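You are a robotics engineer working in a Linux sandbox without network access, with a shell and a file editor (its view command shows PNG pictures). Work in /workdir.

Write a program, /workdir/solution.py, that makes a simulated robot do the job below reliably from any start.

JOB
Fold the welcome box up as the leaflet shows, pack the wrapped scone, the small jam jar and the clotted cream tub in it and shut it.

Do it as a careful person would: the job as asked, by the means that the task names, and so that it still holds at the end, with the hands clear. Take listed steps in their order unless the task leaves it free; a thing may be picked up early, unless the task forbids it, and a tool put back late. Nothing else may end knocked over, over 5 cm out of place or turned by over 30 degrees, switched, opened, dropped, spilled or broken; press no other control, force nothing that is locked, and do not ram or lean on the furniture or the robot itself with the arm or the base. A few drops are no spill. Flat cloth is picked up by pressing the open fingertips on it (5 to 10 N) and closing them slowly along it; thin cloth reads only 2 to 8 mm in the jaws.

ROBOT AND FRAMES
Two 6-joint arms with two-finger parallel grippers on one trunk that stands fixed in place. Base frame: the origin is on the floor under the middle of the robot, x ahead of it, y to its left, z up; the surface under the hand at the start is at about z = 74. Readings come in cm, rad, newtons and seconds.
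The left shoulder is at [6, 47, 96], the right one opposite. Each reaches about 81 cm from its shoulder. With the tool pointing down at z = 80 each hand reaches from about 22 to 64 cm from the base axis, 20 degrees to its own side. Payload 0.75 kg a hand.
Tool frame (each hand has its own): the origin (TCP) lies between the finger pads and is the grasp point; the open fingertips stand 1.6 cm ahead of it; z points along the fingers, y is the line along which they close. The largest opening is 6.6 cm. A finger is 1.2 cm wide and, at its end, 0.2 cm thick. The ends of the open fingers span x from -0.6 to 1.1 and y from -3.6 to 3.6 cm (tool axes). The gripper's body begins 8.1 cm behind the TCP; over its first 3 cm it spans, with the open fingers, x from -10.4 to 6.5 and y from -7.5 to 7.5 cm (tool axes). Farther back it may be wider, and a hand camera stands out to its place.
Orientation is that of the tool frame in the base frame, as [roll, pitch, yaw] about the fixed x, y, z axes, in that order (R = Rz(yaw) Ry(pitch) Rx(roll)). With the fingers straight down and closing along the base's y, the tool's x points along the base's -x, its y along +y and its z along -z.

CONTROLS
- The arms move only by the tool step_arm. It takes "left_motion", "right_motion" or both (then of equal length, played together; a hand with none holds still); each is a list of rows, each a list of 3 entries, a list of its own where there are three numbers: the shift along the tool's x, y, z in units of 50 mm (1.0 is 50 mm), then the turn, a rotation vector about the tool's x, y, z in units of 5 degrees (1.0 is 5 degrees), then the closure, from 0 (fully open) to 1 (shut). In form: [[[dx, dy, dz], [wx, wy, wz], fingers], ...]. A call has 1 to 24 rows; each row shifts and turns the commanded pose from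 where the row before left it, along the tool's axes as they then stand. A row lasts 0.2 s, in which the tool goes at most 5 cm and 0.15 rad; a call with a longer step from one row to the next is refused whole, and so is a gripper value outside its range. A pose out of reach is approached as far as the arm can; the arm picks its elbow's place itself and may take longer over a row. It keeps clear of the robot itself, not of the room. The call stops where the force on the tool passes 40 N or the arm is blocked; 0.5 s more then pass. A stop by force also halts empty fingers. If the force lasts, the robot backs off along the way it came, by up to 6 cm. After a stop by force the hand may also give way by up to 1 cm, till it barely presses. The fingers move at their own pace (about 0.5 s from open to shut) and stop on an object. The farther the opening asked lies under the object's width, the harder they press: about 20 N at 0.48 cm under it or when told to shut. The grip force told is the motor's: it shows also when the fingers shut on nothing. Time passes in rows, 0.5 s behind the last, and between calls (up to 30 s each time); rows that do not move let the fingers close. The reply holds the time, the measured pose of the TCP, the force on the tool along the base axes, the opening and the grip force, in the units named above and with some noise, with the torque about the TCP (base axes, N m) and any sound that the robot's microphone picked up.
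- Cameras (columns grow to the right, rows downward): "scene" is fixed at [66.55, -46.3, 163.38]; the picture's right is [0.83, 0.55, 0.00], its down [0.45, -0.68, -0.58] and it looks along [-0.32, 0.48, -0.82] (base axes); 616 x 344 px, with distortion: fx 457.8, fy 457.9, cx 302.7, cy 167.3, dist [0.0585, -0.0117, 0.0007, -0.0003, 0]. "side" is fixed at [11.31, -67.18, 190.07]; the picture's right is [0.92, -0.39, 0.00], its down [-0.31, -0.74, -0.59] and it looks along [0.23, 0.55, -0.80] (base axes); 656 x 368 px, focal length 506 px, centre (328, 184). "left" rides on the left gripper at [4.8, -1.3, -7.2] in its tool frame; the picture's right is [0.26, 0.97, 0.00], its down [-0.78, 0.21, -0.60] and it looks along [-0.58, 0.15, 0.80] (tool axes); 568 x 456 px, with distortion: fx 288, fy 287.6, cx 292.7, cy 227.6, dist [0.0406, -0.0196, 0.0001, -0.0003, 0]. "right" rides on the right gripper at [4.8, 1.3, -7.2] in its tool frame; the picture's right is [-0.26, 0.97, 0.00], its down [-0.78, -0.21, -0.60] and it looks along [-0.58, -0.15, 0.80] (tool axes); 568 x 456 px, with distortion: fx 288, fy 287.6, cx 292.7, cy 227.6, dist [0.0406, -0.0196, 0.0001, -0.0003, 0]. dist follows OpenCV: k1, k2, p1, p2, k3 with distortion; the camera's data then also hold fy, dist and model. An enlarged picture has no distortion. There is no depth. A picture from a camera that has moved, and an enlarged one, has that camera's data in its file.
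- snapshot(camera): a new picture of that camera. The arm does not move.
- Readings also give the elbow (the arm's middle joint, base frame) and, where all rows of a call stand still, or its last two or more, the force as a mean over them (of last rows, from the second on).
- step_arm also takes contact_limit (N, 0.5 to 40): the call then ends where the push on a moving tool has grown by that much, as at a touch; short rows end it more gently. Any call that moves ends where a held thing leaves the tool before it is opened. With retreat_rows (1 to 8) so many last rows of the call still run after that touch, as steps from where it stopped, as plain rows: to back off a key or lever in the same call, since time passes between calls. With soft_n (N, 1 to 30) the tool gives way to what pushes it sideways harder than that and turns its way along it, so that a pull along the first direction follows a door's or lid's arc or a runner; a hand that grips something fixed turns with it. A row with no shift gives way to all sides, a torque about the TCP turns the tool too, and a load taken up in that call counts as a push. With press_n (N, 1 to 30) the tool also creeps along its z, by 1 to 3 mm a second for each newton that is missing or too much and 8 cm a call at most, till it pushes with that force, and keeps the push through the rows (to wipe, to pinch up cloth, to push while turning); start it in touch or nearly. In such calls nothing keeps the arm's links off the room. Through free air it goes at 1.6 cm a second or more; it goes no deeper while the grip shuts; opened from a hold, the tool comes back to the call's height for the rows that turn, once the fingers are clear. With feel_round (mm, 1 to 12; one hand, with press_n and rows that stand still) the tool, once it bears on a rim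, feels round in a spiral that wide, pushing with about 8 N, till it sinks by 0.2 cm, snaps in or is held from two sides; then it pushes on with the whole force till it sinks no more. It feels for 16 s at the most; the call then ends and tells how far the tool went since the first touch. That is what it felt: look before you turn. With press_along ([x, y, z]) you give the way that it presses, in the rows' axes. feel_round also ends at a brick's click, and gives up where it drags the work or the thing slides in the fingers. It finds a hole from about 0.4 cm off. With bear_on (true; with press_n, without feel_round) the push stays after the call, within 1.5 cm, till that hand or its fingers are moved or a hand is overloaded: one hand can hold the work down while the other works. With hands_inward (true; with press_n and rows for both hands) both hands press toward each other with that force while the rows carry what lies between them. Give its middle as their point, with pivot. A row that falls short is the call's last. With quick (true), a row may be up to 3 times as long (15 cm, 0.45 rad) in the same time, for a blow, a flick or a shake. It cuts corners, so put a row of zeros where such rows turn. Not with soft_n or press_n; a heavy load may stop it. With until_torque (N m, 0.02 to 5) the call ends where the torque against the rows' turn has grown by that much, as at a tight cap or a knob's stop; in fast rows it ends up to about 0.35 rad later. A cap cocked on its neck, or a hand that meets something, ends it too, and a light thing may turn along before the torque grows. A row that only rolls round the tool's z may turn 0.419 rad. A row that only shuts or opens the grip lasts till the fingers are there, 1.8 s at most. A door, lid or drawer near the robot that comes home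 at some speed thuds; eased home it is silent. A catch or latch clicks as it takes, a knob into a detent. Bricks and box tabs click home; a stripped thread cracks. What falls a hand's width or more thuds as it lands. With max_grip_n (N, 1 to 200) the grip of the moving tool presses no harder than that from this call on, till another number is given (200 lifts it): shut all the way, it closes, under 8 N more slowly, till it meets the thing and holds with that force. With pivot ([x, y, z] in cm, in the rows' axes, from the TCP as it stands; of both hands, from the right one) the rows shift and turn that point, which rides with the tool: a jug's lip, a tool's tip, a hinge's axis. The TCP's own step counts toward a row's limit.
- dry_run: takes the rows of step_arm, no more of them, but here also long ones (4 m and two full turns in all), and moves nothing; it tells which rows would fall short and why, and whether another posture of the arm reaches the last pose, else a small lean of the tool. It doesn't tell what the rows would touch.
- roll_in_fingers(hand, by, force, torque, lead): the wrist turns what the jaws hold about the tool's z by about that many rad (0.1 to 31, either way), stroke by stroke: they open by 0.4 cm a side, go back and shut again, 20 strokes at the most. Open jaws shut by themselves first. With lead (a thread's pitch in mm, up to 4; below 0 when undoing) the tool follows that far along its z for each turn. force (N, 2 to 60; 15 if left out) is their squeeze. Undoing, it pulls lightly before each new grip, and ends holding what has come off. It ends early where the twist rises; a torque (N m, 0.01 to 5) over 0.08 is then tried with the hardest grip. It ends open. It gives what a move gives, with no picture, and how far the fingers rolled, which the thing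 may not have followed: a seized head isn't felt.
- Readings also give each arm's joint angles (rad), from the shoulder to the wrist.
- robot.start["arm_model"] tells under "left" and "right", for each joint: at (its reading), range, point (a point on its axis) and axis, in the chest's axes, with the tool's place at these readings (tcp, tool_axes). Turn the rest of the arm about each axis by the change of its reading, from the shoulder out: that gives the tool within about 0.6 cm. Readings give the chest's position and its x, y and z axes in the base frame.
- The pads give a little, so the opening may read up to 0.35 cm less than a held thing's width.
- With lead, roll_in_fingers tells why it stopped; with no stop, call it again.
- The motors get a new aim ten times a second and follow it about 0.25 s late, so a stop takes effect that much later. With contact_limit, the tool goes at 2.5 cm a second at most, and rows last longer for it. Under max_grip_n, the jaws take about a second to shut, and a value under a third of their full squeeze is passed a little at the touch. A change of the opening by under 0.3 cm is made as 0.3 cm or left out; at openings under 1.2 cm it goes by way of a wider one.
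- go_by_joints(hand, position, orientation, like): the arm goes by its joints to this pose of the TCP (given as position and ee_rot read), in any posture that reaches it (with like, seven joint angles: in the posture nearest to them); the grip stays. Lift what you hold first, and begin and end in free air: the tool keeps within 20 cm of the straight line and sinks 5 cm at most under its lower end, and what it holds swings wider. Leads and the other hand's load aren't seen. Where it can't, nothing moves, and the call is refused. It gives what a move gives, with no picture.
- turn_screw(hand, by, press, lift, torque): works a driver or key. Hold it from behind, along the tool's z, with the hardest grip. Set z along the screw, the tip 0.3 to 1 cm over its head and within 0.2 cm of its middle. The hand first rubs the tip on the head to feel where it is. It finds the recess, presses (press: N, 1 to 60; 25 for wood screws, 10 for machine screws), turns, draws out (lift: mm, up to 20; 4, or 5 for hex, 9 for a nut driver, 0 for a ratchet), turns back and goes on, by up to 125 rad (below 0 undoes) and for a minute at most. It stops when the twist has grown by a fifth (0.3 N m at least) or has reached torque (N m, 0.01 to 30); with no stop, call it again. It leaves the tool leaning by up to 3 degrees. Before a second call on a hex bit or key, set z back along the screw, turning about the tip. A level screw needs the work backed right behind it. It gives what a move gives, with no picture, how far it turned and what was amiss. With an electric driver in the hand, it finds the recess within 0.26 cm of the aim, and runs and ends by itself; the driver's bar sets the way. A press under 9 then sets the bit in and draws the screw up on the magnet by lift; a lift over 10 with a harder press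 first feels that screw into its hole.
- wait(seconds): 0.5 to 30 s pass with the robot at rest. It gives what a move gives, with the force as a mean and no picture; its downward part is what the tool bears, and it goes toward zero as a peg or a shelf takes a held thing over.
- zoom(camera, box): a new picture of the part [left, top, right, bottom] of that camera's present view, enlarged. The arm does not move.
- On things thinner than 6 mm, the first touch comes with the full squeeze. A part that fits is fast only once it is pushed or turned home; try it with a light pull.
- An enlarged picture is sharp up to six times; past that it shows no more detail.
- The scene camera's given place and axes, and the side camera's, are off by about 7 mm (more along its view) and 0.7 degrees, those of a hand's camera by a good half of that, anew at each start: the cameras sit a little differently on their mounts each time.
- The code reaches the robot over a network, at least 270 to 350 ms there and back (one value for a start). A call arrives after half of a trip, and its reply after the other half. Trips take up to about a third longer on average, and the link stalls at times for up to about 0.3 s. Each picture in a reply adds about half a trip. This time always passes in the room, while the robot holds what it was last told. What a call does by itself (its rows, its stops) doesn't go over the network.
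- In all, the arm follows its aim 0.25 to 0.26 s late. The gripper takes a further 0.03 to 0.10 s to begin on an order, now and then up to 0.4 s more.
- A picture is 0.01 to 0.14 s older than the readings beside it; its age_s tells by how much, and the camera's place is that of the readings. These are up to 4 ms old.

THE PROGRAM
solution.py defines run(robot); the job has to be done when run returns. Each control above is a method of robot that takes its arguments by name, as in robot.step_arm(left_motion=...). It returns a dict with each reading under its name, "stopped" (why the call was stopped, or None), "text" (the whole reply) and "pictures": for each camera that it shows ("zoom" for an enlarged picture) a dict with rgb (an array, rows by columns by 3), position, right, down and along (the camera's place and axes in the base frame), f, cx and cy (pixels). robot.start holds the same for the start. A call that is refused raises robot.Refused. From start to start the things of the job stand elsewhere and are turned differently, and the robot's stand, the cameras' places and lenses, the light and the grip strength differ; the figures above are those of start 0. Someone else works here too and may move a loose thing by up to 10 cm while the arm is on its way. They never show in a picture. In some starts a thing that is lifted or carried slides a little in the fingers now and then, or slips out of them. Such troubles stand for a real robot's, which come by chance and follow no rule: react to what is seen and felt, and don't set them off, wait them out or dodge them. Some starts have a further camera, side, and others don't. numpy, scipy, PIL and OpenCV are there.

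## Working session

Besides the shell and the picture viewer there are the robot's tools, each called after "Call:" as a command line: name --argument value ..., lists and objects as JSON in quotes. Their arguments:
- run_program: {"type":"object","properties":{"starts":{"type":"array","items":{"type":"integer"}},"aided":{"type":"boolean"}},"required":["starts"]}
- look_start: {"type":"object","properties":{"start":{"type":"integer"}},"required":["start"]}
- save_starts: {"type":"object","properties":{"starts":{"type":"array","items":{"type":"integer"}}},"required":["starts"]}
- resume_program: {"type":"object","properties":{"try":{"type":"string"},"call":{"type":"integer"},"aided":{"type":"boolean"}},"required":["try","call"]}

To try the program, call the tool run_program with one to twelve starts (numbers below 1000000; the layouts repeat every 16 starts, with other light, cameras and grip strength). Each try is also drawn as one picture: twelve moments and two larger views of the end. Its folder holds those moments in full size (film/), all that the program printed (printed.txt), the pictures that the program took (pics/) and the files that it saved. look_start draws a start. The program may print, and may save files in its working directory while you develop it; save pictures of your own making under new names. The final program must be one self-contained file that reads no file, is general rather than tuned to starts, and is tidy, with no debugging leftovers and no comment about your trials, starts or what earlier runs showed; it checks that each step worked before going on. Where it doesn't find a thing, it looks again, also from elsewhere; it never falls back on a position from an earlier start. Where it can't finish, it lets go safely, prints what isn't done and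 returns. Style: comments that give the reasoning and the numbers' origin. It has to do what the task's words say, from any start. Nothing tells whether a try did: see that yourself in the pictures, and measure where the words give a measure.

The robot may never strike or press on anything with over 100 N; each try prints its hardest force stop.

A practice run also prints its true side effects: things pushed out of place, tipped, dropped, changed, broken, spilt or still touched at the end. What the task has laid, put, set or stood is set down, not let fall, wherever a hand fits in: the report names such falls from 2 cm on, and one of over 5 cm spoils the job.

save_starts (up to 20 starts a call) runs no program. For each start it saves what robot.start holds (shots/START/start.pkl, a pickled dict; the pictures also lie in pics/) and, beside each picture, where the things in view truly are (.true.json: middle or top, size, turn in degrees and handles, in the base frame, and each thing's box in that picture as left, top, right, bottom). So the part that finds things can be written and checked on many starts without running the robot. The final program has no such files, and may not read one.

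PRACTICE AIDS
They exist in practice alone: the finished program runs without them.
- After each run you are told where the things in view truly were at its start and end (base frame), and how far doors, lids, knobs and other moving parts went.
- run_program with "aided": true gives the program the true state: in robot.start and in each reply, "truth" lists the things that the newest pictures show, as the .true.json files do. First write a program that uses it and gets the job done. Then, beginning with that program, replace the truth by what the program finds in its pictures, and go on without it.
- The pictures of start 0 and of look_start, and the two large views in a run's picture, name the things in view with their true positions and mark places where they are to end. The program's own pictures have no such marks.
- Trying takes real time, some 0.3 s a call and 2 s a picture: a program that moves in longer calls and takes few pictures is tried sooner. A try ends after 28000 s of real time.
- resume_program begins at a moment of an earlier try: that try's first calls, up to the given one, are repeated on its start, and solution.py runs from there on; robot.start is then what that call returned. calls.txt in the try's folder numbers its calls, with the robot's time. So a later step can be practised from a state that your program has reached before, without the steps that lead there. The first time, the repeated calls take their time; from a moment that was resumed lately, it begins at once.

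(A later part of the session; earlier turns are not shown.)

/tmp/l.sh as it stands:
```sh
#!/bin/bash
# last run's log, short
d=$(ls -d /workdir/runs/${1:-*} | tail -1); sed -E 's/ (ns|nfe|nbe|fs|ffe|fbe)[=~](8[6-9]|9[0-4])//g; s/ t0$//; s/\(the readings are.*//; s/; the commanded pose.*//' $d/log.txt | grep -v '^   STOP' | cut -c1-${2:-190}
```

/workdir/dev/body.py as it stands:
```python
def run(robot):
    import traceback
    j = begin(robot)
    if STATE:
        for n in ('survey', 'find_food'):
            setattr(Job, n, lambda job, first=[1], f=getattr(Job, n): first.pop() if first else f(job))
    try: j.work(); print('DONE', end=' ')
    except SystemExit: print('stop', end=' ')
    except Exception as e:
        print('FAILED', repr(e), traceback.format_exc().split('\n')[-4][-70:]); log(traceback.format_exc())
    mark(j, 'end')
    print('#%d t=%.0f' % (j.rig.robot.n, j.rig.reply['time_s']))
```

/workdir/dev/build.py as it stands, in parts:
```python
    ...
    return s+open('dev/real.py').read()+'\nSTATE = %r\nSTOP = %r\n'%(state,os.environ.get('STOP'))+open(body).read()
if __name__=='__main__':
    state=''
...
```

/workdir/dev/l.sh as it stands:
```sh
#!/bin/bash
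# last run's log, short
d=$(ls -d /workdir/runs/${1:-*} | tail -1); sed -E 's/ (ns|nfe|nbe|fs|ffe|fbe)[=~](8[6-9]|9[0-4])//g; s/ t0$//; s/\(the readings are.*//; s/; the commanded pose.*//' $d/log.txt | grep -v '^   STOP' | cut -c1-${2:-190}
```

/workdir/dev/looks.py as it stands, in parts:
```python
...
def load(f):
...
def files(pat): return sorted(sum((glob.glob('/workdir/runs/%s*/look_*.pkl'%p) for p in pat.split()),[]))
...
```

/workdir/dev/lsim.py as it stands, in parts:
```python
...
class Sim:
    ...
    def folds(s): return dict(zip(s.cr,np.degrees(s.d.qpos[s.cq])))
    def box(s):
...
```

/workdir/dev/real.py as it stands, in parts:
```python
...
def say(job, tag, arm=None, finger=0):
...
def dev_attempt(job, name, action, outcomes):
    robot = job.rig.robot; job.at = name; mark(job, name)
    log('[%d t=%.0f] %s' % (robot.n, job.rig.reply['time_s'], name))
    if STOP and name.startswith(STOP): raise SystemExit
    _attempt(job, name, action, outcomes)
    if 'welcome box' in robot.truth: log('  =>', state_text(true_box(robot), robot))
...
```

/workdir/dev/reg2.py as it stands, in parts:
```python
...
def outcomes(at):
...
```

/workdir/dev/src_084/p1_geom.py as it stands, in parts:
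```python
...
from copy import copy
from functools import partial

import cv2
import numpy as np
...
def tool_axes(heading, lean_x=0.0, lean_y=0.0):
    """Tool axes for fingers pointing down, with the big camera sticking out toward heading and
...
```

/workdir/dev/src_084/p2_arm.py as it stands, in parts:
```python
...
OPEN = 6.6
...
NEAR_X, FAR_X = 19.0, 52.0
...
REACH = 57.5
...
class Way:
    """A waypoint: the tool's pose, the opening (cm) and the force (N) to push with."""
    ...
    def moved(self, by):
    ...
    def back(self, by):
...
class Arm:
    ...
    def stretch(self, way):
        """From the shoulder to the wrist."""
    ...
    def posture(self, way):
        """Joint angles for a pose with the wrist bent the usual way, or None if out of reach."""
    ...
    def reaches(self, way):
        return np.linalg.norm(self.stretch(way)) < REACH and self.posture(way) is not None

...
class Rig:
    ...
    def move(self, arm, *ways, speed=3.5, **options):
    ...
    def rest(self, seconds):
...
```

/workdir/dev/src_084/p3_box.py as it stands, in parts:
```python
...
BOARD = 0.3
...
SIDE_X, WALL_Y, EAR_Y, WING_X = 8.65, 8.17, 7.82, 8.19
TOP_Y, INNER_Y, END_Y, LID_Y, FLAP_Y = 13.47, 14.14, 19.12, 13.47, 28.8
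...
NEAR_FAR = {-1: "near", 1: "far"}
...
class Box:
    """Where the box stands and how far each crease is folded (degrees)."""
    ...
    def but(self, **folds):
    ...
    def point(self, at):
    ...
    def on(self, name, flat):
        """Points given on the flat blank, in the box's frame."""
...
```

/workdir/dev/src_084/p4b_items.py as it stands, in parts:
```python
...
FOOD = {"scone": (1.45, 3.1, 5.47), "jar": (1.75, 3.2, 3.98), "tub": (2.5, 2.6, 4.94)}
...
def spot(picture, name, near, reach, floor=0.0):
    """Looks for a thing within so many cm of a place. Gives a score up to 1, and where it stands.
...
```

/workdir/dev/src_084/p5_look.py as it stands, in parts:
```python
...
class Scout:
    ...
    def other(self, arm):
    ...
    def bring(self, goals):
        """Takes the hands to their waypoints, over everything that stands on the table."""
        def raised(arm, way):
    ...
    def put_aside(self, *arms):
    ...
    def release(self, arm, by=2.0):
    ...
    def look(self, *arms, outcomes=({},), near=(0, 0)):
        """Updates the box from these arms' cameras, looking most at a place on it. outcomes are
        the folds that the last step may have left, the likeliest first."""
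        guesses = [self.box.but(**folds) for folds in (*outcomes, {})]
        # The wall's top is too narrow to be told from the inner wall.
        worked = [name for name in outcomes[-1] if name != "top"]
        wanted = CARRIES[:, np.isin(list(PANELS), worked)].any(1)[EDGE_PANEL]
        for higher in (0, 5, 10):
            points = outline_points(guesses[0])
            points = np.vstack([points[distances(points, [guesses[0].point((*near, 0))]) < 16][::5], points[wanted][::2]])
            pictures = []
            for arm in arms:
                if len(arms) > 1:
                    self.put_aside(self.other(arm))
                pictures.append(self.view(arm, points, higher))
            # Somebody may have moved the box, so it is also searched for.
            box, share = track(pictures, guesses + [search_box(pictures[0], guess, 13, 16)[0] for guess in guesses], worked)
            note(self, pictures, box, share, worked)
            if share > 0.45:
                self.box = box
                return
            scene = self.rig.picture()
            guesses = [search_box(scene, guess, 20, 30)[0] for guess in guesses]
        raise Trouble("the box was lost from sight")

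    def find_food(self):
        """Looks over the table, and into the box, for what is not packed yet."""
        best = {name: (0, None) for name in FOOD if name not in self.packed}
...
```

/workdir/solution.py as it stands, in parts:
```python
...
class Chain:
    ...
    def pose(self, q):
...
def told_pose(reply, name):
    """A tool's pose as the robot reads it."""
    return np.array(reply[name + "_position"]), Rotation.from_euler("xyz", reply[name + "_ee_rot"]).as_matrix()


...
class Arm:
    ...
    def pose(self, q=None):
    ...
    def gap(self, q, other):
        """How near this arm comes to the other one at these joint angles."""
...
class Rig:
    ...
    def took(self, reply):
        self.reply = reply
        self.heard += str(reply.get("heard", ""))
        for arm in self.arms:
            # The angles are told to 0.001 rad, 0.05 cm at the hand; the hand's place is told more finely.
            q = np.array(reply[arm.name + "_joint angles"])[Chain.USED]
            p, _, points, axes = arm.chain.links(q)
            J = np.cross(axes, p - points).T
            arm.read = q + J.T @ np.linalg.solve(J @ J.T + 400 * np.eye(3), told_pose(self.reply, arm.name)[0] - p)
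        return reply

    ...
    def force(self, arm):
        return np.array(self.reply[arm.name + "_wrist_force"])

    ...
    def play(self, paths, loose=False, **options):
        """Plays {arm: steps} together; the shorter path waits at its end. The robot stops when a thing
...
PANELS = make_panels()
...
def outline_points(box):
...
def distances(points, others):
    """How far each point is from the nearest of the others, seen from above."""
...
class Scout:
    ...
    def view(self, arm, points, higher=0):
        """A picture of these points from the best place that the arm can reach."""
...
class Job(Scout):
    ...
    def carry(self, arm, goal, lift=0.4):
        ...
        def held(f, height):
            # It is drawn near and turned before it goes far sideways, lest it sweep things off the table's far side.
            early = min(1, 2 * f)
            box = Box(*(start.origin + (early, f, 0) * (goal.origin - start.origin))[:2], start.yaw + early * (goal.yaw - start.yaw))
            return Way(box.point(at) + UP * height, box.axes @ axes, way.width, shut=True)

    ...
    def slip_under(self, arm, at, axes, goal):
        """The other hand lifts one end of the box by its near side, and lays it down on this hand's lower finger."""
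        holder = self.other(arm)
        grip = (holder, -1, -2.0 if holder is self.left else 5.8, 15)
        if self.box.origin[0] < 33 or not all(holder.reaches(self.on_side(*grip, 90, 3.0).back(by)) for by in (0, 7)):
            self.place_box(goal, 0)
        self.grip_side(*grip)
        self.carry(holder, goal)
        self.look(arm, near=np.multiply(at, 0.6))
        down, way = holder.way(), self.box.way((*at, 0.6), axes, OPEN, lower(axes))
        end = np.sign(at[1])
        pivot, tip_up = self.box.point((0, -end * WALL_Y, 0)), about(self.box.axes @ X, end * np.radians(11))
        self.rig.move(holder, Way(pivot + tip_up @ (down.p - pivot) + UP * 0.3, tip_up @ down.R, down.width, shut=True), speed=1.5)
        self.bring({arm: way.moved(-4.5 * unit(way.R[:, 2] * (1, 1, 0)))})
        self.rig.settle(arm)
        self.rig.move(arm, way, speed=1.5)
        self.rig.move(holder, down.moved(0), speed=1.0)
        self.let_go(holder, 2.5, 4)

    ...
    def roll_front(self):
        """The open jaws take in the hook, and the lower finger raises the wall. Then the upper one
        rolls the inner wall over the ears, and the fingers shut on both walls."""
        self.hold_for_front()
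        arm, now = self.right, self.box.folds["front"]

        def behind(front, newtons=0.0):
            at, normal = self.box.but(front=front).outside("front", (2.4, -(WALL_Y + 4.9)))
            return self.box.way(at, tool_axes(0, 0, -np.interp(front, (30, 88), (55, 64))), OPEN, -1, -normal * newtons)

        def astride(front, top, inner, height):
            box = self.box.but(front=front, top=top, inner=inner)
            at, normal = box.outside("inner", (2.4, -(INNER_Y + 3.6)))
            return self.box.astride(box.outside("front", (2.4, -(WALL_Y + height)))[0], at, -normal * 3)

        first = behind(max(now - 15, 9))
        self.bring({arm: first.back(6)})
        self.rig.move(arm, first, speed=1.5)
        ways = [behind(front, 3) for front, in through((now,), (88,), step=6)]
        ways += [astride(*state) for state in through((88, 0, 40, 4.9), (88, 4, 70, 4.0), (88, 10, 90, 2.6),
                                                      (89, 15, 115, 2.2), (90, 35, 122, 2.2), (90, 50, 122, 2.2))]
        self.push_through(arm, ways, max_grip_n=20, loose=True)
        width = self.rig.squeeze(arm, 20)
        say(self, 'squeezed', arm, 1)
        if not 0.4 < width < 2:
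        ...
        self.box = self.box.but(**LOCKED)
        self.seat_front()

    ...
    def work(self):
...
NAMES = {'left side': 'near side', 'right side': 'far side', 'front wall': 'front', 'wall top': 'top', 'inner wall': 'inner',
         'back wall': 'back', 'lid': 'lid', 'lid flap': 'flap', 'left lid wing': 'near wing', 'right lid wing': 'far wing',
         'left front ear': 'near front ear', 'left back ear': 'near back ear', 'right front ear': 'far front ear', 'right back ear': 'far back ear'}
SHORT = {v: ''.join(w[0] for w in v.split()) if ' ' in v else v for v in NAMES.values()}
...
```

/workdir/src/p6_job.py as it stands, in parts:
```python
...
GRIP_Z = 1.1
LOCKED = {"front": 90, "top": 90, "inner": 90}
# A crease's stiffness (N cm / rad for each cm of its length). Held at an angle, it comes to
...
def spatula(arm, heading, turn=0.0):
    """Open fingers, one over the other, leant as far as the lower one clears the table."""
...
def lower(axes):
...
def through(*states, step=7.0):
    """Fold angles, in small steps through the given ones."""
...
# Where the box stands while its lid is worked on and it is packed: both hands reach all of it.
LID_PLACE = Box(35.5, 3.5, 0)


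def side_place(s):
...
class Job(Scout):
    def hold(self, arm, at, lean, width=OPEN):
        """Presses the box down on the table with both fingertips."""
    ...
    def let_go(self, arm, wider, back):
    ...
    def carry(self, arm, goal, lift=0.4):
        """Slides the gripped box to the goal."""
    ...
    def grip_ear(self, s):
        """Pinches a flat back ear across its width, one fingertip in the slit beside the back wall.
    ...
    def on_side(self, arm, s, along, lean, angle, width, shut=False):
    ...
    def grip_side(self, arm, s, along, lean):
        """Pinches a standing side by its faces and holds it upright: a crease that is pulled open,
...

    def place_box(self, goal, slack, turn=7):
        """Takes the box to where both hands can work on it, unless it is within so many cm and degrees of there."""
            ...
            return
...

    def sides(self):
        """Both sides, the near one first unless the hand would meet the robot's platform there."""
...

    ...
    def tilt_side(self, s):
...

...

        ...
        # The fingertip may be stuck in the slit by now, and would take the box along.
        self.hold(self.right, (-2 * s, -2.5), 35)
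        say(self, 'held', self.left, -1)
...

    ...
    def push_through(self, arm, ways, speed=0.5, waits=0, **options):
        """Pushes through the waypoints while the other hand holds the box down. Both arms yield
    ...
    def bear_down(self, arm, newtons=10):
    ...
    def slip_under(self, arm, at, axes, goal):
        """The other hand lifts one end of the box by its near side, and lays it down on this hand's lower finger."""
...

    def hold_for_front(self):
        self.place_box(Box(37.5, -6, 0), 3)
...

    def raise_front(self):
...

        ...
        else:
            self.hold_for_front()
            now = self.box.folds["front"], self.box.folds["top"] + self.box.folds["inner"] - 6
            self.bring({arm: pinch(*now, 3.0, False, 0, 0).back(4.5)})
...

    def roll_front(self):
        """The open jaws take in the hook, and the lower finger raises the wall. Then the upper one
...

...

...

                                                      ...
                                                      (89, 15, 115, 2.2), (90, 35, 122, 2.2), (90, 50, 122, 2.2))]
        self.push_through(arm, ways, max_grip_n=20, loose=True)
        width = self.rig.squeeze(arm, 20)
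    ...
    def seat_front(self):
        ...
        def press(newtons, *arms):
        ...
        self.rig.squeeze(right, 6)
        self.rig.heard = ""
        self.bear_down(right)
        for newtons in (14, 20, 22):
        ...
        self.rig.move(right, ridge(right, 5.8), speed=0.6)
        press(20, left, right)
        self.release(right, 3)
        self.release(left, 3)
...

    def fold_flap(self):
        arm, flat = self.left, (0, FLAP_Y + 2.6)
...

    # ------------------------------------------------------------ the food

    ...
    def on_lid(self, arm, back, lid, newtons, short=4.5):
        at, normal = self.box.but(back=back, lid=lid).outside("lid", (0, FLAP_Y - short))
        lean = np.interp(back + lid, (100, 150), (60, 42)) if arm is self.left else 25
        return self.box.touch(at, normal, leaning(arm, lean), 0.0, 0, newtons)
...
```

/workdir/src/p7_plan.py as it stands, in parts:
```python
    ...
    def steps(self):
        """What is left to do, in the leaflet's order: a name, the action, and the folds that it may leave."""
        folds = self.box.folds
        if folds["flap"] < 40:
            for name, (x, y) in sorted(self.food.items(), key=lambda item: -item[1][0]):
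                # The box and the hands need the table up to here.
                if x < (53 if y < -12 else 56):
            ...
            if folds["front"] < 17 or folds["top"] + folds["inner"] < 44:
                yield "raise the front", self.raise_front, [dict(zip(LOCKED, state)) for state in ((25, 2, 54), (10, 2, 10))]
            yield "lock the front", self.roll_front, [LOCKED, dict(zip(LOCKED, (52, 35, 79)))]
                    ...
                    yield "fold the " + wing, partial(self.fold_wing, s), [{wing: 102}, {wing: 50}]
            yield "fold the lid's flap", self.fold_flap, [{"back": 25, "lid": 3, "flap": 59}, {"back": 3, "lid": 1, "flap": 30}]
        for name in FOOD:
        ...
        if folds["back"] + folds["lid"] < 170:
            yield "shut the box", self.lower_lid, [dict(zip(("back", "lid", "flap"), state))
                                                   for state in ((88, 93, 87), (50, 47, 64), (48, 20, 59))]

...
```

Call:
resume_program --try "084_start0" --call 623 --aided true

```text
start 0: the program ran to its end; ended at 1486 s after 43 calls; force stops 0; side effects: none; picture: runs/088_start0/film.png
truly, at the start (base frame, cm): welcome box middle [43.0, 17.2, 74.1], turned 16.0 degrees; wrapped scone middle [41.4, -26.2, 75.5], turned 56.0 degrees; welcome box inside top [42.9, 17.4, 74.3], turned 16.0 degrees; small jam jar middle [45.5, -10.5, 75.6], turned -101.0 degrees; clotted cream tub middle [58.4, -14.5, 75.3], turned -50.0 degrees; welcome box left side middle [32.1, 14.1, 74.1], turned to -0.0 degrees (shut 90.0, open 0.0); welcome box left front ear middle [35.1, 3.7, 74.1], turned to -0.0 degrees (shut 90.0, open 0.0); welcome box left back ear middle [29.1, 24.4, 74.1], turned to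 0.0 degrees (shut 90.0, open 0.0); welcome box front wall middle [46.0, 6.8, 74.1], turned to -0.0 degrees (shut 90.0, open 0.0); welcome box back wall middle [39.9, 27.6, 74.1], turned to -0.0 degrees (shut 90.0, open 0.0); welcome box wall top middle [46.8, 4.0, 74.1], turned to -0.0 degrees (shut 90.0, open 0.0); welcome box inner wall middle [47.6, 1.1, 74.1], turned to -0.0 degrees (shut 90.0, open 0.0); welcome box left lid wing middle [27.1, 35.0, 74.1], turned to 0.0 degrees (shut 90.0, open 0.0); welcome box right side middle [53.8, 20.4, 74.1], turned to -0.0 degrees (shut 90.0, open 0.0); welcome box lid middle [37.0, 37.5, 74.1], turned to 0.0 degrees (shut 90.0, open 0.0); welcome box right front ear middle [56.8, 10.1, 74.1], turned to -0.0 degrees (shut 90.0, open 0.0)
truly, at the end (base frame, cm): welcome box middle [34.8, 2.8, 74.1], turned 1.0 degrees; wrapped scone middle [31.2, 4.9, 75.8], turned 26.0 degrees; small jam jar middle [38.3, 5.3, 75.9], turned -106.0 degrees; clotted cream tub middle [34.8, -0.2, 75.6], turned 9.0 degrees; welcome box wall top middle [34.9, -5.0, 79.4], turned to 93.2 degrees (shut 90.0, open 0.0); welcome box left front ear middle [29.2, -5.0, 76.7], turned to 89.6 degrees (shut 90.0, open 0.0); welcome box front wall middle [34.9, -5.3, 76.8], turned to 89.5 degrees (shut 90.0, open 0.0); welcome box inner wall middle [34.9, -4.6, 76.8], turned to 86.1 degrees (shut 90.0, open 0.0); welcome box lid flap middle [34.8, -4.2, 76.6], turned to 85.1 degrees (shut 90.0, open 0.0); welcome box left side middle [26.2, 2.8, 76.8], turned to 91.4 degrees (shut 90.0, open 0.0); welcome box left lid wing middle [27.0, 3.2, 77.1], turned to 102.7 degrees (shut 90.0, open 0.0); welcome box lid middle [34.8, 3.5, 79.1], turned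 to 94.6 degrees (shut 90.0, open 0.0); welcome box right front ear middle [40.5, -4.9, 76.7], turned to 89.6 degrees (shut 90.0, open 0.0); welcome box right lid wing middle [42.6, 3.4, 77.1], turned to 101.3 degrees (shut 90.0, open 0.0); welcome box right side middle [43.4, 2.9, 76.8], turned to 91.2 degrees (shut 90.0, open 0.0); welcome box left back ear middle [29.1, 10.6, 76.7], turned to 89.5 degrees (shut 90.0, open 0.0)
truly, parts that move: welcome box left side turns from 90 (shut) to 0 (open) degrees: -0 at the start, -0.5 to 159.8 on the way, 91.4 at the end; welcome box left front ear turns from 90 (shut) to 0 (open) degrees: -0 at the start, -74.6 to 154.1 on the way, 89.6 at the end; welcome box left back ear turns from 90 (shut) to 0 (open) degrees: 0 at the start, -74.6 to 154.7 on the way, 89.5 at the end; welcome box front wall turns from 90 (shut) to 0 (open) degrees: -0 at the start, -0.3 to 90.6 on the way, 89.5 at the end; welcome box back wall turns from 90 (shut) to 0 (open) degrees: -0 at the start, -2.3 to 90.5 on the way, 87.8 at the end; welcome box wall top turns from 90 (shut) to 0 (open) degrees: -0 at the start, -0 to 94.6 on the way, 93.2 at the end; welcome box inner wall turns from 90 (shut) to 0 (open) degrees: -0 at the start, -0 to 135.9 on the way, 86.1 at the end; welcome box left lid wing turns from 90 (shut) to 0 (open) degrees: 0 at the start, 0 to 172 on the way, 102.7 at the end
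DONE #666 t=1486
```

```bash
cd /workdir; dev/l.sh | sed 's/front=90 top=93 inner=86//' | head -50
```

```text
[623 t=1386] shut the box
  #631 look 0.71 err(-0.03 -0.17 0.5) top-3 inner+4 flap+6
  #633 ready tip[-0.07, 31.37, 5.57] F[-4, 0, 5] w0.00 box(35.6 2.9 -0.3)  back~25 flap=59 nw=103 fw=102
  #634 at tip[-0.0, 23.21, 5.64] F[-2, 1, -3] w0.00 box(35.6 2.9 -0.3)  back~25 flap=59 nw=103 fw=102
  #640 over [35.6  2.9] tip[0.03, -0.24, 12.23] F[-6, 8, 4] w0.00 box(35.6 3.0 -0.2)  back=90 lid=52 flap=59 nw=103 fw=102
  #642 lower tip[0.03, -1.44, 10.22] F[-7, 9, 3] w0.00 box(35.6 2.9 -0.2)  back=90 lid=65 flap=59 nw=103 fw=102
  #646 took tip[2.94, -3.01, 10.31] F[10, 13, -2] w6.59 box(35.6 2.9 -0.2)  back=90 lid=67 flap=59 nw=103 fw=102
  #649 behind tip[0.91, 8.81, 4.08] F[-8, 6, 4] w5.04 box(35.6 2.8 -0.2)  back=90 lid=66 flap=59 nw~103 fw=102
  #650 bent tip[3.01, -6.21, 8.71] F[9, 7, -1] w3.57 box(35.6 2.6 0.5)  back=90 lid=70 flap=111 nw~103 fw=102
  #651 dip tip[3.03, -6.68, 5.66] F[1, -2, 5] w3.55 box(35.6 2.6 0.5)  back=90 lid=82 flap=110 nw~103 fw=102
  #652 in tip[2.84, -3.52, 7.48] F[11, 13, -2] w6.59 box(35.6 2.6 0.6)  back=87 lid=84 flap=92 nw~103 fw=102
  #653 l85 tip[2.83, -3.75, 6.52] F[1, 3, 5] w6.59 box(35.6 2.6 0.6)  back=87 lid=88 flap=90 nw~103 fw=102
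  #654 l89 tip[2.83, -3.87, 5.62] F[1, 2, 6] w6.59 box(35.6 2.6 0.6)  back=88 lid=92 flap=88 nw~103 fw=102
  #655 l92 tip[2.82, -3.93, 5.04] F[-3, -2, 6] w6.57 box(35.6 2.6 0.6)  back=88 lid=95 flap=85 nw~103 fw=102
  #657 free 
  #666 look 0.78 err(0.11 0.29 -0.5) top-3 inner+4 nfe+3
  => box(35.6 2.6 0.3)  back~88 lid=95 flap=85 nw=103 fw=101
```

```bash
cd /workdir
for r in 083_start2 083_start4 083_start10 084_start0 084_start14; do echo == $r; dev/l.sh $r | grep -E "squeezed|SOUND| N[0-9]+ L" | sed -E 's/box\([^)]*\)//; s/tip\[[^]]*\]//' | cut -c1-110 | tail -9; done
```

```text
== 083_start2
  #445 squeezed  F[-5, -5, 6] w1.22  front=91 top=41 inner=129
  #453 N14 L23  F[5, 2, 9] w0.90  front=90 top=71 inner=109
   SOUND heard: click, click
  #455 N20 L26  F[4, 1, 7] w0.91  front=90 top=84 inner=97
== 083_start4
  #556 squeezed  F[-7, -7, 6] w1.22  front=91 top=44 inner=127
   SOUND heard: click, click
  #564 N14 L23  F[4, 0, 6] w0.92  front=90 top=80 inner=100
== 083_start10
  #431 squeezed  F[-10, -9, 4] w1.18  front=91 top=43 inner=128
  #439 N14 L23  F[1, -4, 9] w0.89  front=90 top=69 inner=111
   SOUND heard: click, click
  #441 N20 L28  F[4, -1, 6] w0.93  front=90 top=81 inner=100
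== 084_start0
  #441 squeezed  F[-6, -4, 7] w1.23  front=91 top=41 inner=129
  #449 N14 L20  F[5, -1, 18] w0.86  front=90 top=69 inner=111
   SOUND heard: click, click
  #451 N20 L27  F[2, -1, 7] w0.91  front=90 top=84 inner=97
  #460 N20 L26  F[0, 0, 29] w0.00  front=90 top=94 inner=86
== 084_start14
  #493 squeezed  F[-8, -5, 8] w1.33  front=91 top=33 inner=132
  #501 N14 L22  F[2, 0, 7] w0.91  front=90 top=69 inner=111
  #503 N20 L25  F[2, 0, 7] w0.91  front=90 top=71 inner=109
   SOUND heard: click, click
  #505 N22 L28  F[3, 1, 6] w0.91  front=90 top=84 inner=97
  #513 N20 L11  F[-3, -1, 26] w0.00  front=90 top=95 inner=86
```

```bash
cd /workdir; cat > /tmp/t3.py <<'EOF'
exec(open('/workdir/dev/looks.py').read())
fp=[];tp=[];t0=time.time();n=0
for f in files('083 084')[::2]:
    d=load(f)
    if abs(d['T'].origin[1])>40 or len(d['items'])<3 or d['T'].folds['back']>15: continue
    for P in d['P']:
        for name in FOOD:
            s,at=spot(P,name,(42,-5),22); n+=1
            e=np.linalg.norm(at-d['items'][name][:2])
            (tp if e<2.5 else fp).append((round(float(s),2),name,f[14:],at.round(0).tolist(),round(e,1)))
print((time.time()-t0)/n,len(tp),np.percentile([t[0] for t in tp],[10,50,90]), np.percentile([t[4] for t in tp if t[0]>0.8],[50,100]))
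for x in sorted(fp)[::-1][:8]: print(x)
EOF
python3 /tmp/t3.py
```

```text
0.045346408240539204 185 [0.22 0.62 0.97] [0.2 0.6]
(0.52, 'tub', '083_start10/look_0524.pkl', [40.0, -20.0], np.float64(27.2))
(0.49, 'tub', '083_start10/look_0375.pkl', [35.0, -5.0], np.float64(31.0))
(0.45, 'tub', '083_start10/look_0346.pkl', [33.0, 10.0], np.float64(37.8))
(0.44, 'scone', '084_start15/look_0252.pkl', [53.0, -17.0], np.float64(8.1))
(0.44, 'scone', '083_start4/look_0083.pkl', [49.0, -18.0], np.float64(4.0))
(0.44, 'jar', '083_start10/look_0485.pkl', [50.0, -17.0], np.float64(13.4))
(0.42, 'tub', '084_start10/look_0193.pkl', [23.0, -8.0], np.float64(42.7))
(0.42, 'tub', '083_start10/look_0563.pkl', [28.0, -3.0], np.float64(37.9))
```

```bash
cd /workdir; python3 - <<'EOF'
p='src/p6_job.py'; s=open(p).read()
def swap(a,b,new):
    global s
    i=s.index(a); j=s.index(b,i); s=s[:i]+new+s[j:]

swap("    def place_box(self, goal, slack, turn=7):","    def sides(self):",'''    def grip_box(self):
        """Grips the box by a standing side or else by a flat ear. Gives the arm, or None if neither is within reach."""
        for lean, s, arm in product((15, 30), (-1, 1), self.rig.arms):
            grip = (arm, s, 2 * arm.side, lean)
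            if (self.box.folds[NEAR_FAR[s] + " side"] > 75 and self.box.point((s * SIDE_X, 0, 0))[0] > NEAR_X + 5
                    and all(arm.reaches(self.on_side(*grip, 90, 3.0).back(by)) for by in (0, 7))):
                self.grip_side(*grip)
                return arm
        for s in (-1, 1):
            if self.box.folds[NEAR_FAR[s] + " side"] < 12 and NEAR_X + 5.5 < self.box.point((14.3 * s, 9.6, 0))[0] < FAR_X + 3:
                self.grip_ear(s)
                return self.left
        return None

    def drag(self, goal):
        """Presses on the base and slides the box, which shifts it but does not turn it."""
        arm = self.left if self.box.origin[1] > 0 else self.right
        self.put_aside(self.other(arm))
        self.hold(arm, (0, 0), 15)
        way = arm.way()
        self.rig.move(arm, Way(way.p + goal.origin - self.box.origin, way.R, way.width, way.push), speed=1.0)
        self.release(arm)
        self.box = Box(*goal.origin[:2], self.box.yaw, self.box.folds)
        self.look(arm)

    def place_box(self, goal, slack, turn=7):
        """Takes the box to where both hands can work on it, unless it is within so many cm and degrees of there."""
        if np.linalg.norm(goal.origin - self.box.origin) < slack and abs(self.box.yaw) < turn:
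            return
        arm = self.grip_box()
        if arm is None:
            self.drag(goal)
            arm = self.grip_box()
        if arm is not None:
            self.carry(arm, goal)
            self.let_go(arm, 2.5 if arm.width < 1 else 0.6, 4)
            self.look(arm)

''')

swap("    def hold_for_front(self):","    def roll_front(self):",'''    def hold_for(self, arm):
        """The other hand holds the base down while this one works at its own end of the box."""
        if arm is self.right:
            self.hold(self.left, (-2.3, 1.5), 28, 4.0)
        else:
            self.hold(self.right, (0, -1), 38)

    def steady(self, arm, goal):
        self.place_box(goal, 3)
        self.put_aside(arm)
        self.hold_for(arm)
        self.look(arm, near=(0, 17 if arm is self.left else -6))

    def curl(self, arm, names, flat, goal, lifted, hook, raised, rest):
        """Pushed at its end, a row of panels would fold at its first crease only. So the last panel is
        pinched and turned up into a hook, and then the row is raised by it. The last four arguments
        are the folds on the way."""
        def pinch(state, width, finger=0, pull=0, shut=False):
            at = self.box.but(**dict(zip(names, state))).on(names[-1], (*flat, BOARD / 2))
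            return self.box.way(at, tool_axes(0, 0, arm.side * (90 - sum(state))), width, finger, arm.side * pull * Y, shut)

        now, axes = [self.box.folds[name] for name in names], spatula(arm, 0)
        if sum(now) < 40:
            now = lifted
            self.slip_under(arm, flat, axes, goal)
            self.hold_for(arm)
            self.rig.move(arm, pinch(now, OPEN, lower(axes)), pinch(now, 1.3, lower(axes)), speed=0.8)
        else:
            self.steady(arm, goal)
            now = [self.box.folds[name] for name in names]
            self.bring({arm: pinch(now, 3.0).back(4.5)})
            self.rig.move(arm, pinch(now, 3.0), speed=1.0)
        width = self.pinch(arm, 20)
        say(self, 'pinched', arm)
        for states, pull, speed, seconds in (((now, hook), 3, 0.5, 5), ((hook, *raised), 0, 0.6, 4), ((raised[-1], rest), 0, 1.2, 0.5)):
            self.rig.move(arm, *[pinch(state, width, 0, pull, True) for state in through(*states)], speed=speed)
            self.rig.rest(seconds)
            say(self, 'curl', arm)
        self.let_go(arm, 2.5, 4)
        self.release(self.other(arm))

    def raise_front(self):
        self.curl(self.right, FRONT, (2.8, -(INNER_Y + 2.8)), FRONT_PLACE, (19, 6, 10), (8, 6, 98), [(52, 6, 57)], (36, 6, 57))

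''')
s=s.replace("        self.hold_for_front()\n        arm, now = self.right, self.box.folds[\"front\"]","        self.steady(self.right, FRONT_PLACE)\n        arm, now = self.right, self.box.folds[\"front\"]")
swap("    def fold_flap(self):","    # ------------------------------------------------------------ the food",'''    def raise_lid(self):
        self.curl(self.left, LID, (0, FLAP_Y + 2.6), LID_PLACE, (12, 6, 17), (3, 1, 108), [(20, 6, 75), (71, 6, 62)], (34, 3, 62))

''')
s=s.replace('''LOCKED = {"front": 90, "top": 90, "inner": 90}''','''FRONT, LID = ("front", "top", "inner"), ("back", "lid", "flap")
LOCKED = dict.fromkeys(FRONT, 90)''')
s=s.replace("LID_PLACE = Box(35.5, 3.5, 0)\n","LID_PLACE = Box(35.5, 3.5, 0)\nFRONT_PLACE = Box(37.5, -6, 0)\n")
s=s.replace('''        self.rig.heard = ""
        self.bear_down(right)''','''        self.bear_down(right)''')
s=s.replace('''        self.push_through(arm, ways, max_grip_n=20, loose=True)''','''        self.rig.heard = ""
        self.push_through(arm, ways, max_grip_n=20, loose=True)''')
s=s.replace('''        press(20, left, right)
''','''        for newtons in (20, 23, 26):
            press(newtons, left, right)
            if self.rig.heard.count("click") > 1:
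                break
''')
assert 'hold_for_front' not in s
open(p,'w').write(s)

p='src/p7_plan.py'; s=open(p).read()
s=s.replace('''        folds = self.box.folds
        if folds["flap"] < 40:
            for name''','''        folds = self.box.folds
        lid_is_up = folds["back"] + folds["lid"] > 20
        if not lid_is_up:
            for name''')
s=s.replace('''        if folds["flap"] < 40:
            for s in''','''        if not lid_is_up:
            for s in''')
s=s.replace('''yield "fold the lid's flap", self.fold_flap, [{"back": 25, "lid": 3, "flap": 59}, {"back": 3, "lid": 1, "flap": 30}]''','''yield "fold the flap and raise the lid", self.raise_lid, [dict(zip(LID, state)) for state in ((28, 2, 59), (3, 1, 30))]''')
s=s.replace('''[dict(zip(("back", "lid", "flap"), state))
                                                   for state in''','''[dict(zip(LID, state)) for state in''').replace("zip(LOCKED,","zip(FRONT,")
open(p,'w').write(s)

p='src/p1_geom.py'; s=open(p).read()
s=s.replace("from functools import partial\n","from functools import partial\nfrom itertools import product\n")
open(p,'w').write(s)

p='src/p5_look.py'; s=open(p).read()
s=s.replace('''                self.box = box
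                return
''','''                self.box = box
                # Food that shows on the way is noted too, for it may have been moved. Look-alikes score about 0.5.
                for picture, name in product(pictures, FOOD):
                    score, at = spot(picture, name, (42, -5), 22)
                    if score > 0.8 and name not in self.packed:
                        self.food[name] = at
                return
''')
open(p,'w').write(s)

p='src/p2_arm.py'; s=open(p).read()
s=s.replace('''        return np.linalg.norm(self.stretch(way)) < REACH and self.posture(way) is not None''','''        return np.linalg.norm(self.stretch(way)) < REACH and self.posture(way) is not None''')
open(p,'w').write(s)
EOF
python3 dev/build.py dev/body.py; cat dev/go.py; sed -n 1,30p dev/lsim.py | cut -c1-160
```

```text
import sys; sys.path.insert(0,'/workdir/dev')
import build, lsim, numpy as np, time
def go(body,film=True,**kw):
    G={}; exec(compile(build.source(body),'sol','exec'),G); kw.setdefault('box',(44.8,3,-6))
    s=lsim.Sim(G,**kw); s.film=film; t=time.time()
    try: G['run'](s)
    except G['Trouble'] as e: print('TROUBLE',e)
    print('sim %.0f s real %.0f s'%(s.d.time,time.time()-t)); return s
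"""my own rough model of the scene, for designing the motions"""
import mujoco, pickle, numpy as np, cv2, collections
def hull_pts(x0,x1,y0,y1,z0,z1): return [(x,y,z) for x in(x0,x1) for y in(y0,y1) for z in(z0,z1)]
FINGER=[(x,y,1.65) for x in(-.2,.8) for y in(0,.18)]+[(x,y,-3.7) for x in(-2.0,2.6) for y in(.37,2.6)]+[(x,y,-7.5) for x in(-2.5,3.1) for y in(.6,2.6)]
PARTS=dict(rail=hull_pts(-2,2.15,-7.5,7.5,-10,-7.6),body=hull_pts(-3.7,3.1,-2.2,2.2,-21,-8.1),d405=hull_pts(-11.2,-6.9,-2.2,2.2,-14,-9.3)+hull_pts(-3,-2.9,-2,2,
def V(P): return ' '.join('%.6f'%(c/100) for p in P for c in p)
def v3(p,s=100): return ' '.join('%.7f'%(c/s) for c in p)
class Refused(Exception): pass
class Sim:
    def __init__(s,G,box,items=(),seed=0,mu=0.8,mub=0.5,k=0.3,keep=0.623,err=0.0,leaflet=54,latch=True):
        s.G=G; s.Refused=Refused; rng=s.rng=np.random.default_rng(seed); s.keep=keep; s.latch=latch
        st=pickle.load(open('/workdir/shots/5/start.pkl','rb')); s.start={k:v for k,v in st.items() if k!='pictures'}
        s.arms={n:G['Arm'](n,s.start) for n in('left','right')}
        A=[];B=[];act=[];eq=[];ex=[];s.verts={}
        def mesh(name,P,attr=''):
            A.append(f'<mesh name="{name}" vertex="{V(P)}"/>'); s.verts[name]=np.array(P,float); return f'<geom name="{name}" type="mesh" mesh="{name}" {attr}/>
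        s.zero={}
        for n,a in s.arms.items():
            c=a.chain; x=''; s.zero[n]=rng.normal(0,1,6)*np.array([.002,.002,.002,.003,.003,.004])*err
            for j in range(6):
                kp=G['STIFFNESS'][j]/100
                x+=f'<body name="{n}{j}" gravcomp="1"><inertial pos="{v3(c.points[min(j+1,5)])}" mass="0.15" diaginertia=".001 .001 .001"/><joint name="{n}{j}" 
                act.append(f'<position name="{n}{j}" joint="{n}{j}" kp="{kp}"/>')
            from scipy.spatial.transform import Rotation as Ro
            q=Ro.from_matrix(c.R0).as_quat()[[3,0,1,2]]; at=f'contype="2" conaffinity="7" mass="0.005" friction="{mu} .005 .0005" condim="4" priority="1"'
            x+=f'<body name="{n}tool" gravcomp="1" pos="{v3(c.p0)}" quat="{v3(q,1)}">'+''.join(mesh(f'{n} {k}',P,at) for k,P in PARTS.items())
            for f in(1,-1):
                x+=f'<body gravcomp="1"><joint name="{n}f{f}" type="slide" axis="0 {f} 0" range="0 .033" armature=".3" damping="40"/>'+mesh(f'{n} finger{f}',[(a
                x+=''.join(f'<geom name="{n} tip{f} {i}" type="sphere" size=".0007" pos="{v3((a_,f*.06,c_))}" {at}/>' for i,(a_,c_) in enumerate(((-.14,1.57),(.
            x+='</body>'*7; B.append(x)
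```

```bash
cd /workdir; cat > dev/fake.py <<'EOF'
"""kinematic smoke test: no physics, no pictures.  fake.py [final]"""
import sys,pickle,time; sys.path.insert(0,'/workdir/dev')
import build, numpy as np, glob
src=open('/workdir/solution.py').read() if 'final' in sys.argv else ''.join(open(f).read() for f in sorted(glob.glob('/workdir/src/p[1-8]*.py')))
G={'say':lambda *a:None,'note':lambda *a:None}; exec(compile(src,'sol','exec'),G); globals().update({k:v for k,v in G.items() if k[0]!='_'})
class Fake:
    class Refused(Exception): pass
    def __init__(s): s.start=pickle.load(open('/workdir/shots/5/start.pkl','rb')); s.n=0; s.rows=0; s.t=0; s.gap=99
    def reply(s):
        r={'stopped':None,'heard':'click, click'}
        for a in s.job.rig.arms:
            p,R=a.chain.pose(a.q); q=np.insert(a.q,2,0)
            r.update({a.name+'_joint angles':q,a.name+'_position':p,a.name+'_ee_rot':Rotation.from_matrix(R).as_euler('xyz'),a.name+'_width':a.width,a.name+'_wrist_force':np.zeros(3)})
        g=s.job.left.gap(s.job.left.q,s.job.right)
        if g<0.5: print('   gap %.1f'%g,s.at,s.n)
        return r
    def step_arm(s,**k):
        s.n+=1; n=max(len(v) for kk,v in k.items() if kk.endswith('motion')); s.t+=0.2*n+0.9; return s.reply()
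    def wait(s,seconds): s.n+=1; s.t+=seconds+.4; return s.reply()
def go(box,food,folds=None,prepared=False,quiet=True):
    rb=Fake(); j=rb.job=Job(rb); j.box=Box(*box,folds); j.food={k:np.array(v,float) for k,v in zip(FOOD,food)}; j.bare[:]=True; j.prepared=prepared
    def look(*arms,outcomes=({},),near=(0,0)):
        j.box=j.box.but(**outcomes[0])
        for a in arms:
            if len(arms)>1: j.put_aside(j.other(a))
            P=outline_points(j.box); j.view(a,P[distances(P,[j.box.point((*near,0))])<16][::5]); rb.t+=.6
    j.look=look; j.scan=lambda arm:None; j.survey=j.find_food=lambda:None; j.rig.picture=lambda *a:None
    G['spot']=lambda pic,name,near,*a:(1,np.array(near))
    def squeeze(arm,n):
        f=sys._getframe(1); w={'grip_ear':4.67,'pinch':.25,'roll_front':1.2,'seat_front':.9}.get(f.f_code.co_name) or FOOD[f.f_locals['name']][2]
        j.rig.play({arm:[(arm.q,1.0,arm.push)]*6}); arm.width=w; j.rig.reply[arm.name+'_width']=w; return w
    j.rig.squeeze=squeeze
    att=j.attempt
    def attempt(name,*a):
        rb.at=name; n,t=rb.n,rb.t; att(name,*a)
        if not quiet: print('%-32s %3d calls %3.0f s'%(name,rb.n-n,rb.t-t))
    j.attempt=attempt; w=j.withdraw
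    def withdraw(): print('   TROUBLE',rb.at,sys.exc_info()[1]); w()
    j.withdraw=withdraw
    try: j.work(); print('done',box,rb.n,round(rb.t))
    except Trouble as e: print('failed',box,e)
    return j
if __name__=='__main__':
    go((43,17.2,16),[(41.4,-26.2),(45.5,-10.5),(58.4,-14.5)],quiet=False)
    go((46.8,7.2,12),[(45,-20.7),(34.2,-26.5),(65.6,-10)])
    go((28.7,6.4,-5),[(45,-20.7),(34.2,-26.5),(62.6,9.2)])
    far=[(56,-25),(62,-25),(58,-15)]
    go((31,6,10),far,{'near side':95,'far side':24,'near front ear':-42,'near back ear':-42},True)
    up={n:90 for n in PANELS if 'side' in n or 'ear' in n.split()}
    go((37,-5,0),far,up|{'front':10,'top':2,'inner':50},True)
    go((37,3,0),far,up|LOCKED|{'near wing':102,'far wing':102,'back':5,'flap':59},True)
EOF
time python3 dev/fake.py
```

```text
move the jar out of the way       10 calls  20 s
move the scone out of the way     10 calls  18 s
calibrate the arms                33 calls  83 s
lift the near side                21 calls  58 s
fold the near side                27 calls  68 s
   gap -0.5 lift the far side 121
   gap -0.7 lift the far side 126
lift the far side                 30 calls  77 s
fold the far side                 27 calls  67 s
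fold the far front ear            27 calls  66 s
fold the far back ear             25 calls  62 s
fold the near back ear            26 calls  64 s
fold the near front ear           26 calls  64 s
raise the front                   35 calls  90 s
   gap -1.9 lock the front 314
   gap -1.9 lock the front 315
   gap -1.9 lock the front 316
   gap -1.9 lock the front 317
   gap -1.9 lock the front 318
   gap -0.8 lock the front 319
lock the front                    36 calls  85 s
fold the near wing                35 calls  73 s
fold the far wing                 35 calls  81 s
   TROUBLE fold the flap and raise the lid the left hand cannot reach [36.0, 14.0, 97.0]
fold the flap and raise the lid   30 calls  78 s
   TROUBLE fold the flap and raise the lid the left hand cannot reach [36.0, 14.0, 97.0]
fold the flap and raise the lid   30 calls  75 s
   TROUBLE fold the flap and raise the lid the left hand cannot reach [36.0, 14.0, 97.0]
fold the flap and raise the lid   30 calls  75 s
   TROUBLE fold the flap and raise the lid the left hand cannot reach [36.0, 14.0, 97.0]
fold the flap and raise the lid   30 calls  75 s
   TROUBLE fold the flap and raise the lid the left hand cannot reach [36.0, 14.0, 97.0]
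fold the flap and raise the lid   30 calls  75 s
   TROUBLE fold the flap and raise the lid the left hand cannot reach [36.0, 14.0, 97.0]
fold the flap and raise the lid   30 calls  75 s
   TROUBLE fold the flap and raise the lid the left hand cannot reach [36.0, 14.0, 97.0]
fold the flap and raise the lid   30 calls  75 s
failed (43, 17.2, 16) could not fold the flap and raise the lid
   gap -0.5 lift the far side 107
   gap -0.7 lift the far side 112
   gap -1.9 lock the front 300
   gap -1.9 lock the front 301
   gap -1.9 lock the front 302
   gap -1.9 lock the front 303
   gap -1.9 lock the front 304
   gap -0.8 lock the front 305
   TROUBLE fold the flap and raise the lid the left hand cannot reach [36.0, 14.0, 97.0]
   TROUBLE fold the flap and raise the lid the left hand cannot reach [36.0, 14.0, 97.0]
   TROUBLE fold the flap and raise the lid the left hand cannot reach [36.0, 14.0, 97.0]
   TROUBLE fold the flap and raise the lid the left hand cannot reach [36.0, 14.0, 97.0]
   TROUBLE fold the flap and raise the lid the left hand cannot reach [36.0, 14.0, 97.0]
   TROUBLE fold the flap and raise the lid the left hand cannot reach [36.0, 14.0, 97.0]
   TROUBLE fold the flap and raise the lid the left hand cannot reach [36.0, 14.0, 97.0]
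failed (46.8, 7.2, 12) could not fold the flap and raise the lid
   gap -0.5 lift the far side 51
   gap -0.7 lift the far side 56
   gap -1.9 lock the front 301
   gap -1.9 lock the front 302
   gap -1.9 lock the front 303
   gap -1.9 lock the front 304
   gap -1.9 lock the front 305
   gap -0.8 lock the front 306
   TROUBLE fold the flap and raise the lid the left hand cannot reach [36.0, 14.0, 97.0]
   TROUBLE fold the flap and raise the lid the left hand cannot reach [36.0, 14.0, 97.0]
   TROUBLE fold the flap and raise the lid the left hand cannot reach [36.0, 14.0, 97.0]
   TROUBLE fold the flap and raise the lid the left hand cannot reach [36.0, 14.0, 97.0]
   TROUBLE fold the flap and raise the lid the left hand cannot reach [36.0, 14.0, 97.0]
   TROUBLE fold the flap and raise the lid the left hand cannot reach [36.0, 14.0, 97.0]
   TROUBLE fold the flap and raise the lid the left hand cannot reach [36.0, 14.0, 97.0]
failed (28.7, 6.4, -5) could not fold the flap and raise the lid
   gap -1.9 lock the front 201
   gap -1.9 lock the front 202
   gap -1.9 lock the front 203
   gap -1.9 lock the front 204
   gap -1.9 lock the front 205
   gap -0.8 lock the front 206
   TROUBLE fold the flap and raise the lid the left hand cannot reach [36.0, 14.0, 97.0]
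   TROUBLE fold the flap and raise the lid the left hand cannot reach [36.0, 14.0, 97.0]
   TROUBLE fold the flap and raise the lid the left hand cannot reach [36.0, 14.0, 97.0]
   TROUBLE fold the flap and raise the lid the left hand cannot reach [36.0, 14.0, 97.0]
   TROUBLE fold the flap and raise the lid the left hand cannot reach [36.0, 14.0, 97.0]
   TROUBLE fold the flap and raise the lid the left hand cannot reach [36.0, 14.0, 97.0]
   TROUBLE fold the flap and raise the lid the left hand cannot reach [36.0, 14.0, 97.0]
failed (31, 6, 10) could not fold the flap and raise the lid
   gap -1.9 lock the front 40
   gap -1.9 lock the front 41
   gap -1.9 lock the front 42
   gap -1.9 lock the front 43
   gap -1.9 lock the front 44
   gap -0.8 lock the front 45
   TROUBLE fold the flap and raise the lid the left hand cannot reach [36.0, 14.0, 97.0]
   TROUBLE fold the flap and raise the lid the left hand cannot reach [36.0, 14.0, 97.0]
   TROUBLE fold the flap and raise the lid the left hand cannot reach [36.0, 14.0, 97.0]
   TROUBLE fold the flap and raise the lid the left hand cannot reach [36.0, 14.0, 97.0]
   TROUBLE fold the flap and raise the lid the left hand cannot reach [36.0, 14.0, 97.0]
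   TROUBLE fold the flap and raise the lid the left hand cannot reach [36.0, 14.0, 97.0]
   TROUBLE fold the flap and raise the lid the left hand cannot reach [36.0, 14.0, 97.0]
failed (37, -5, 0) could not fold the flap and raise the lid
   TROUBLE fold the flap and raise the lid the left hand cannot reach [37.0, 13.0, 97.0]
   TROUBLE fold the flap and raise the lid the left hand cannot reach [37.0, 13.0, 97.0]
   TROUBLE fold the flap and raise the lid the left hand cannot reach [37.0, 13.0, 97.0]
   TROUBLE fold the flap and raise the lid the left hand cannot reach [37.0, 13.0, 97.0]
   TROUBLE fold the flap and raise the lid the left hand cannot reach [37.0, 13.0, 97.0]
   TROUBLE fold the flap and raise the lid the left hand cannot reach [37.0, 13.0, 97.0]
   TROUBLE fold the flap and raise the lid the left hand cannot reach [37.0, 13.0, 97.0]
failed (37, 3, 0) could not fold the flap and raise the lid
real	0m38.895s
user	0m36.243s
sys	0m2.816s
```

```bash
cd /workdir; sed -i 's/(71, 6, 62)\], (34, 3, 62))/(66, 6, 62)], (30, 3, 62))/; s/self.hold(self.right, (-2 \* s, -2.5), 35)/self.hold(self.right, (-2.5 * s, -3), 35, 4.0)/; s/np.interp(back + lid, (100, 150), (60, 42)) if arm is self.left else 25/np.interp(back + lid, (15, 24, 100, 150), (52, 60, 60, 42))/' src/p6_job.py; sed -i 's/folds\["lid"\] > 20/folds["lid"] > 18/; s/((28, 2, 59), (3, 1, 30))/((25, 2, 59), (3, 1, 30))/' src/p7_plan.py; sed -i "s/if g<0.5: print/if g<0.5 and s.at!='lock the front': print/" dev/fake.py; python3 dev/fake.py | tail -22 | uniq
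```

```text
   gap -0.0 shut the box 482
   gap -0.8 shut the box 483
   gap 0.2 shut the box 484
done (46.8, 7.2, 12) 499 1228
   gap 0.2 lift the far side 51
   gap -0.1 lift the far side 56
   gap -0.0 shut the box 485
   gap -0.8 shut the box 486
   gap 0.2 shut the box 487
done (28.7, 6.4, -5) 502 1237
   gap -0.0 shut the box 374
   gap -0.8 shut the box 375
   gap 0.2 shut the box 376
done (31, 6, 10) 391 959
   gap -0.0 shut the box 213
   gap -0.8 shut the box 214
   gap 0.2 shut the box 215
done (37, -5, 0) 230 568
   gap -0.0 shut the box 72
   gap -0.8 shut the box 73
   gap 0.2 shut the box 74
done (37, 3, 0) 89 238
```

```bash
cd /workdir; sed -i "s/    if STOP and name.startswith(STOP): raise SystemExit/    if STOP and name.startswith(STOP) or not STATE and job.rig.reply['time_s'] > 2000: raise SystemExit/" dev/real.py; rm -rf dev/src_089; cp -r src dev/src_089; python3 dev/build.py dev/body.py
```

```text
(no output)
```

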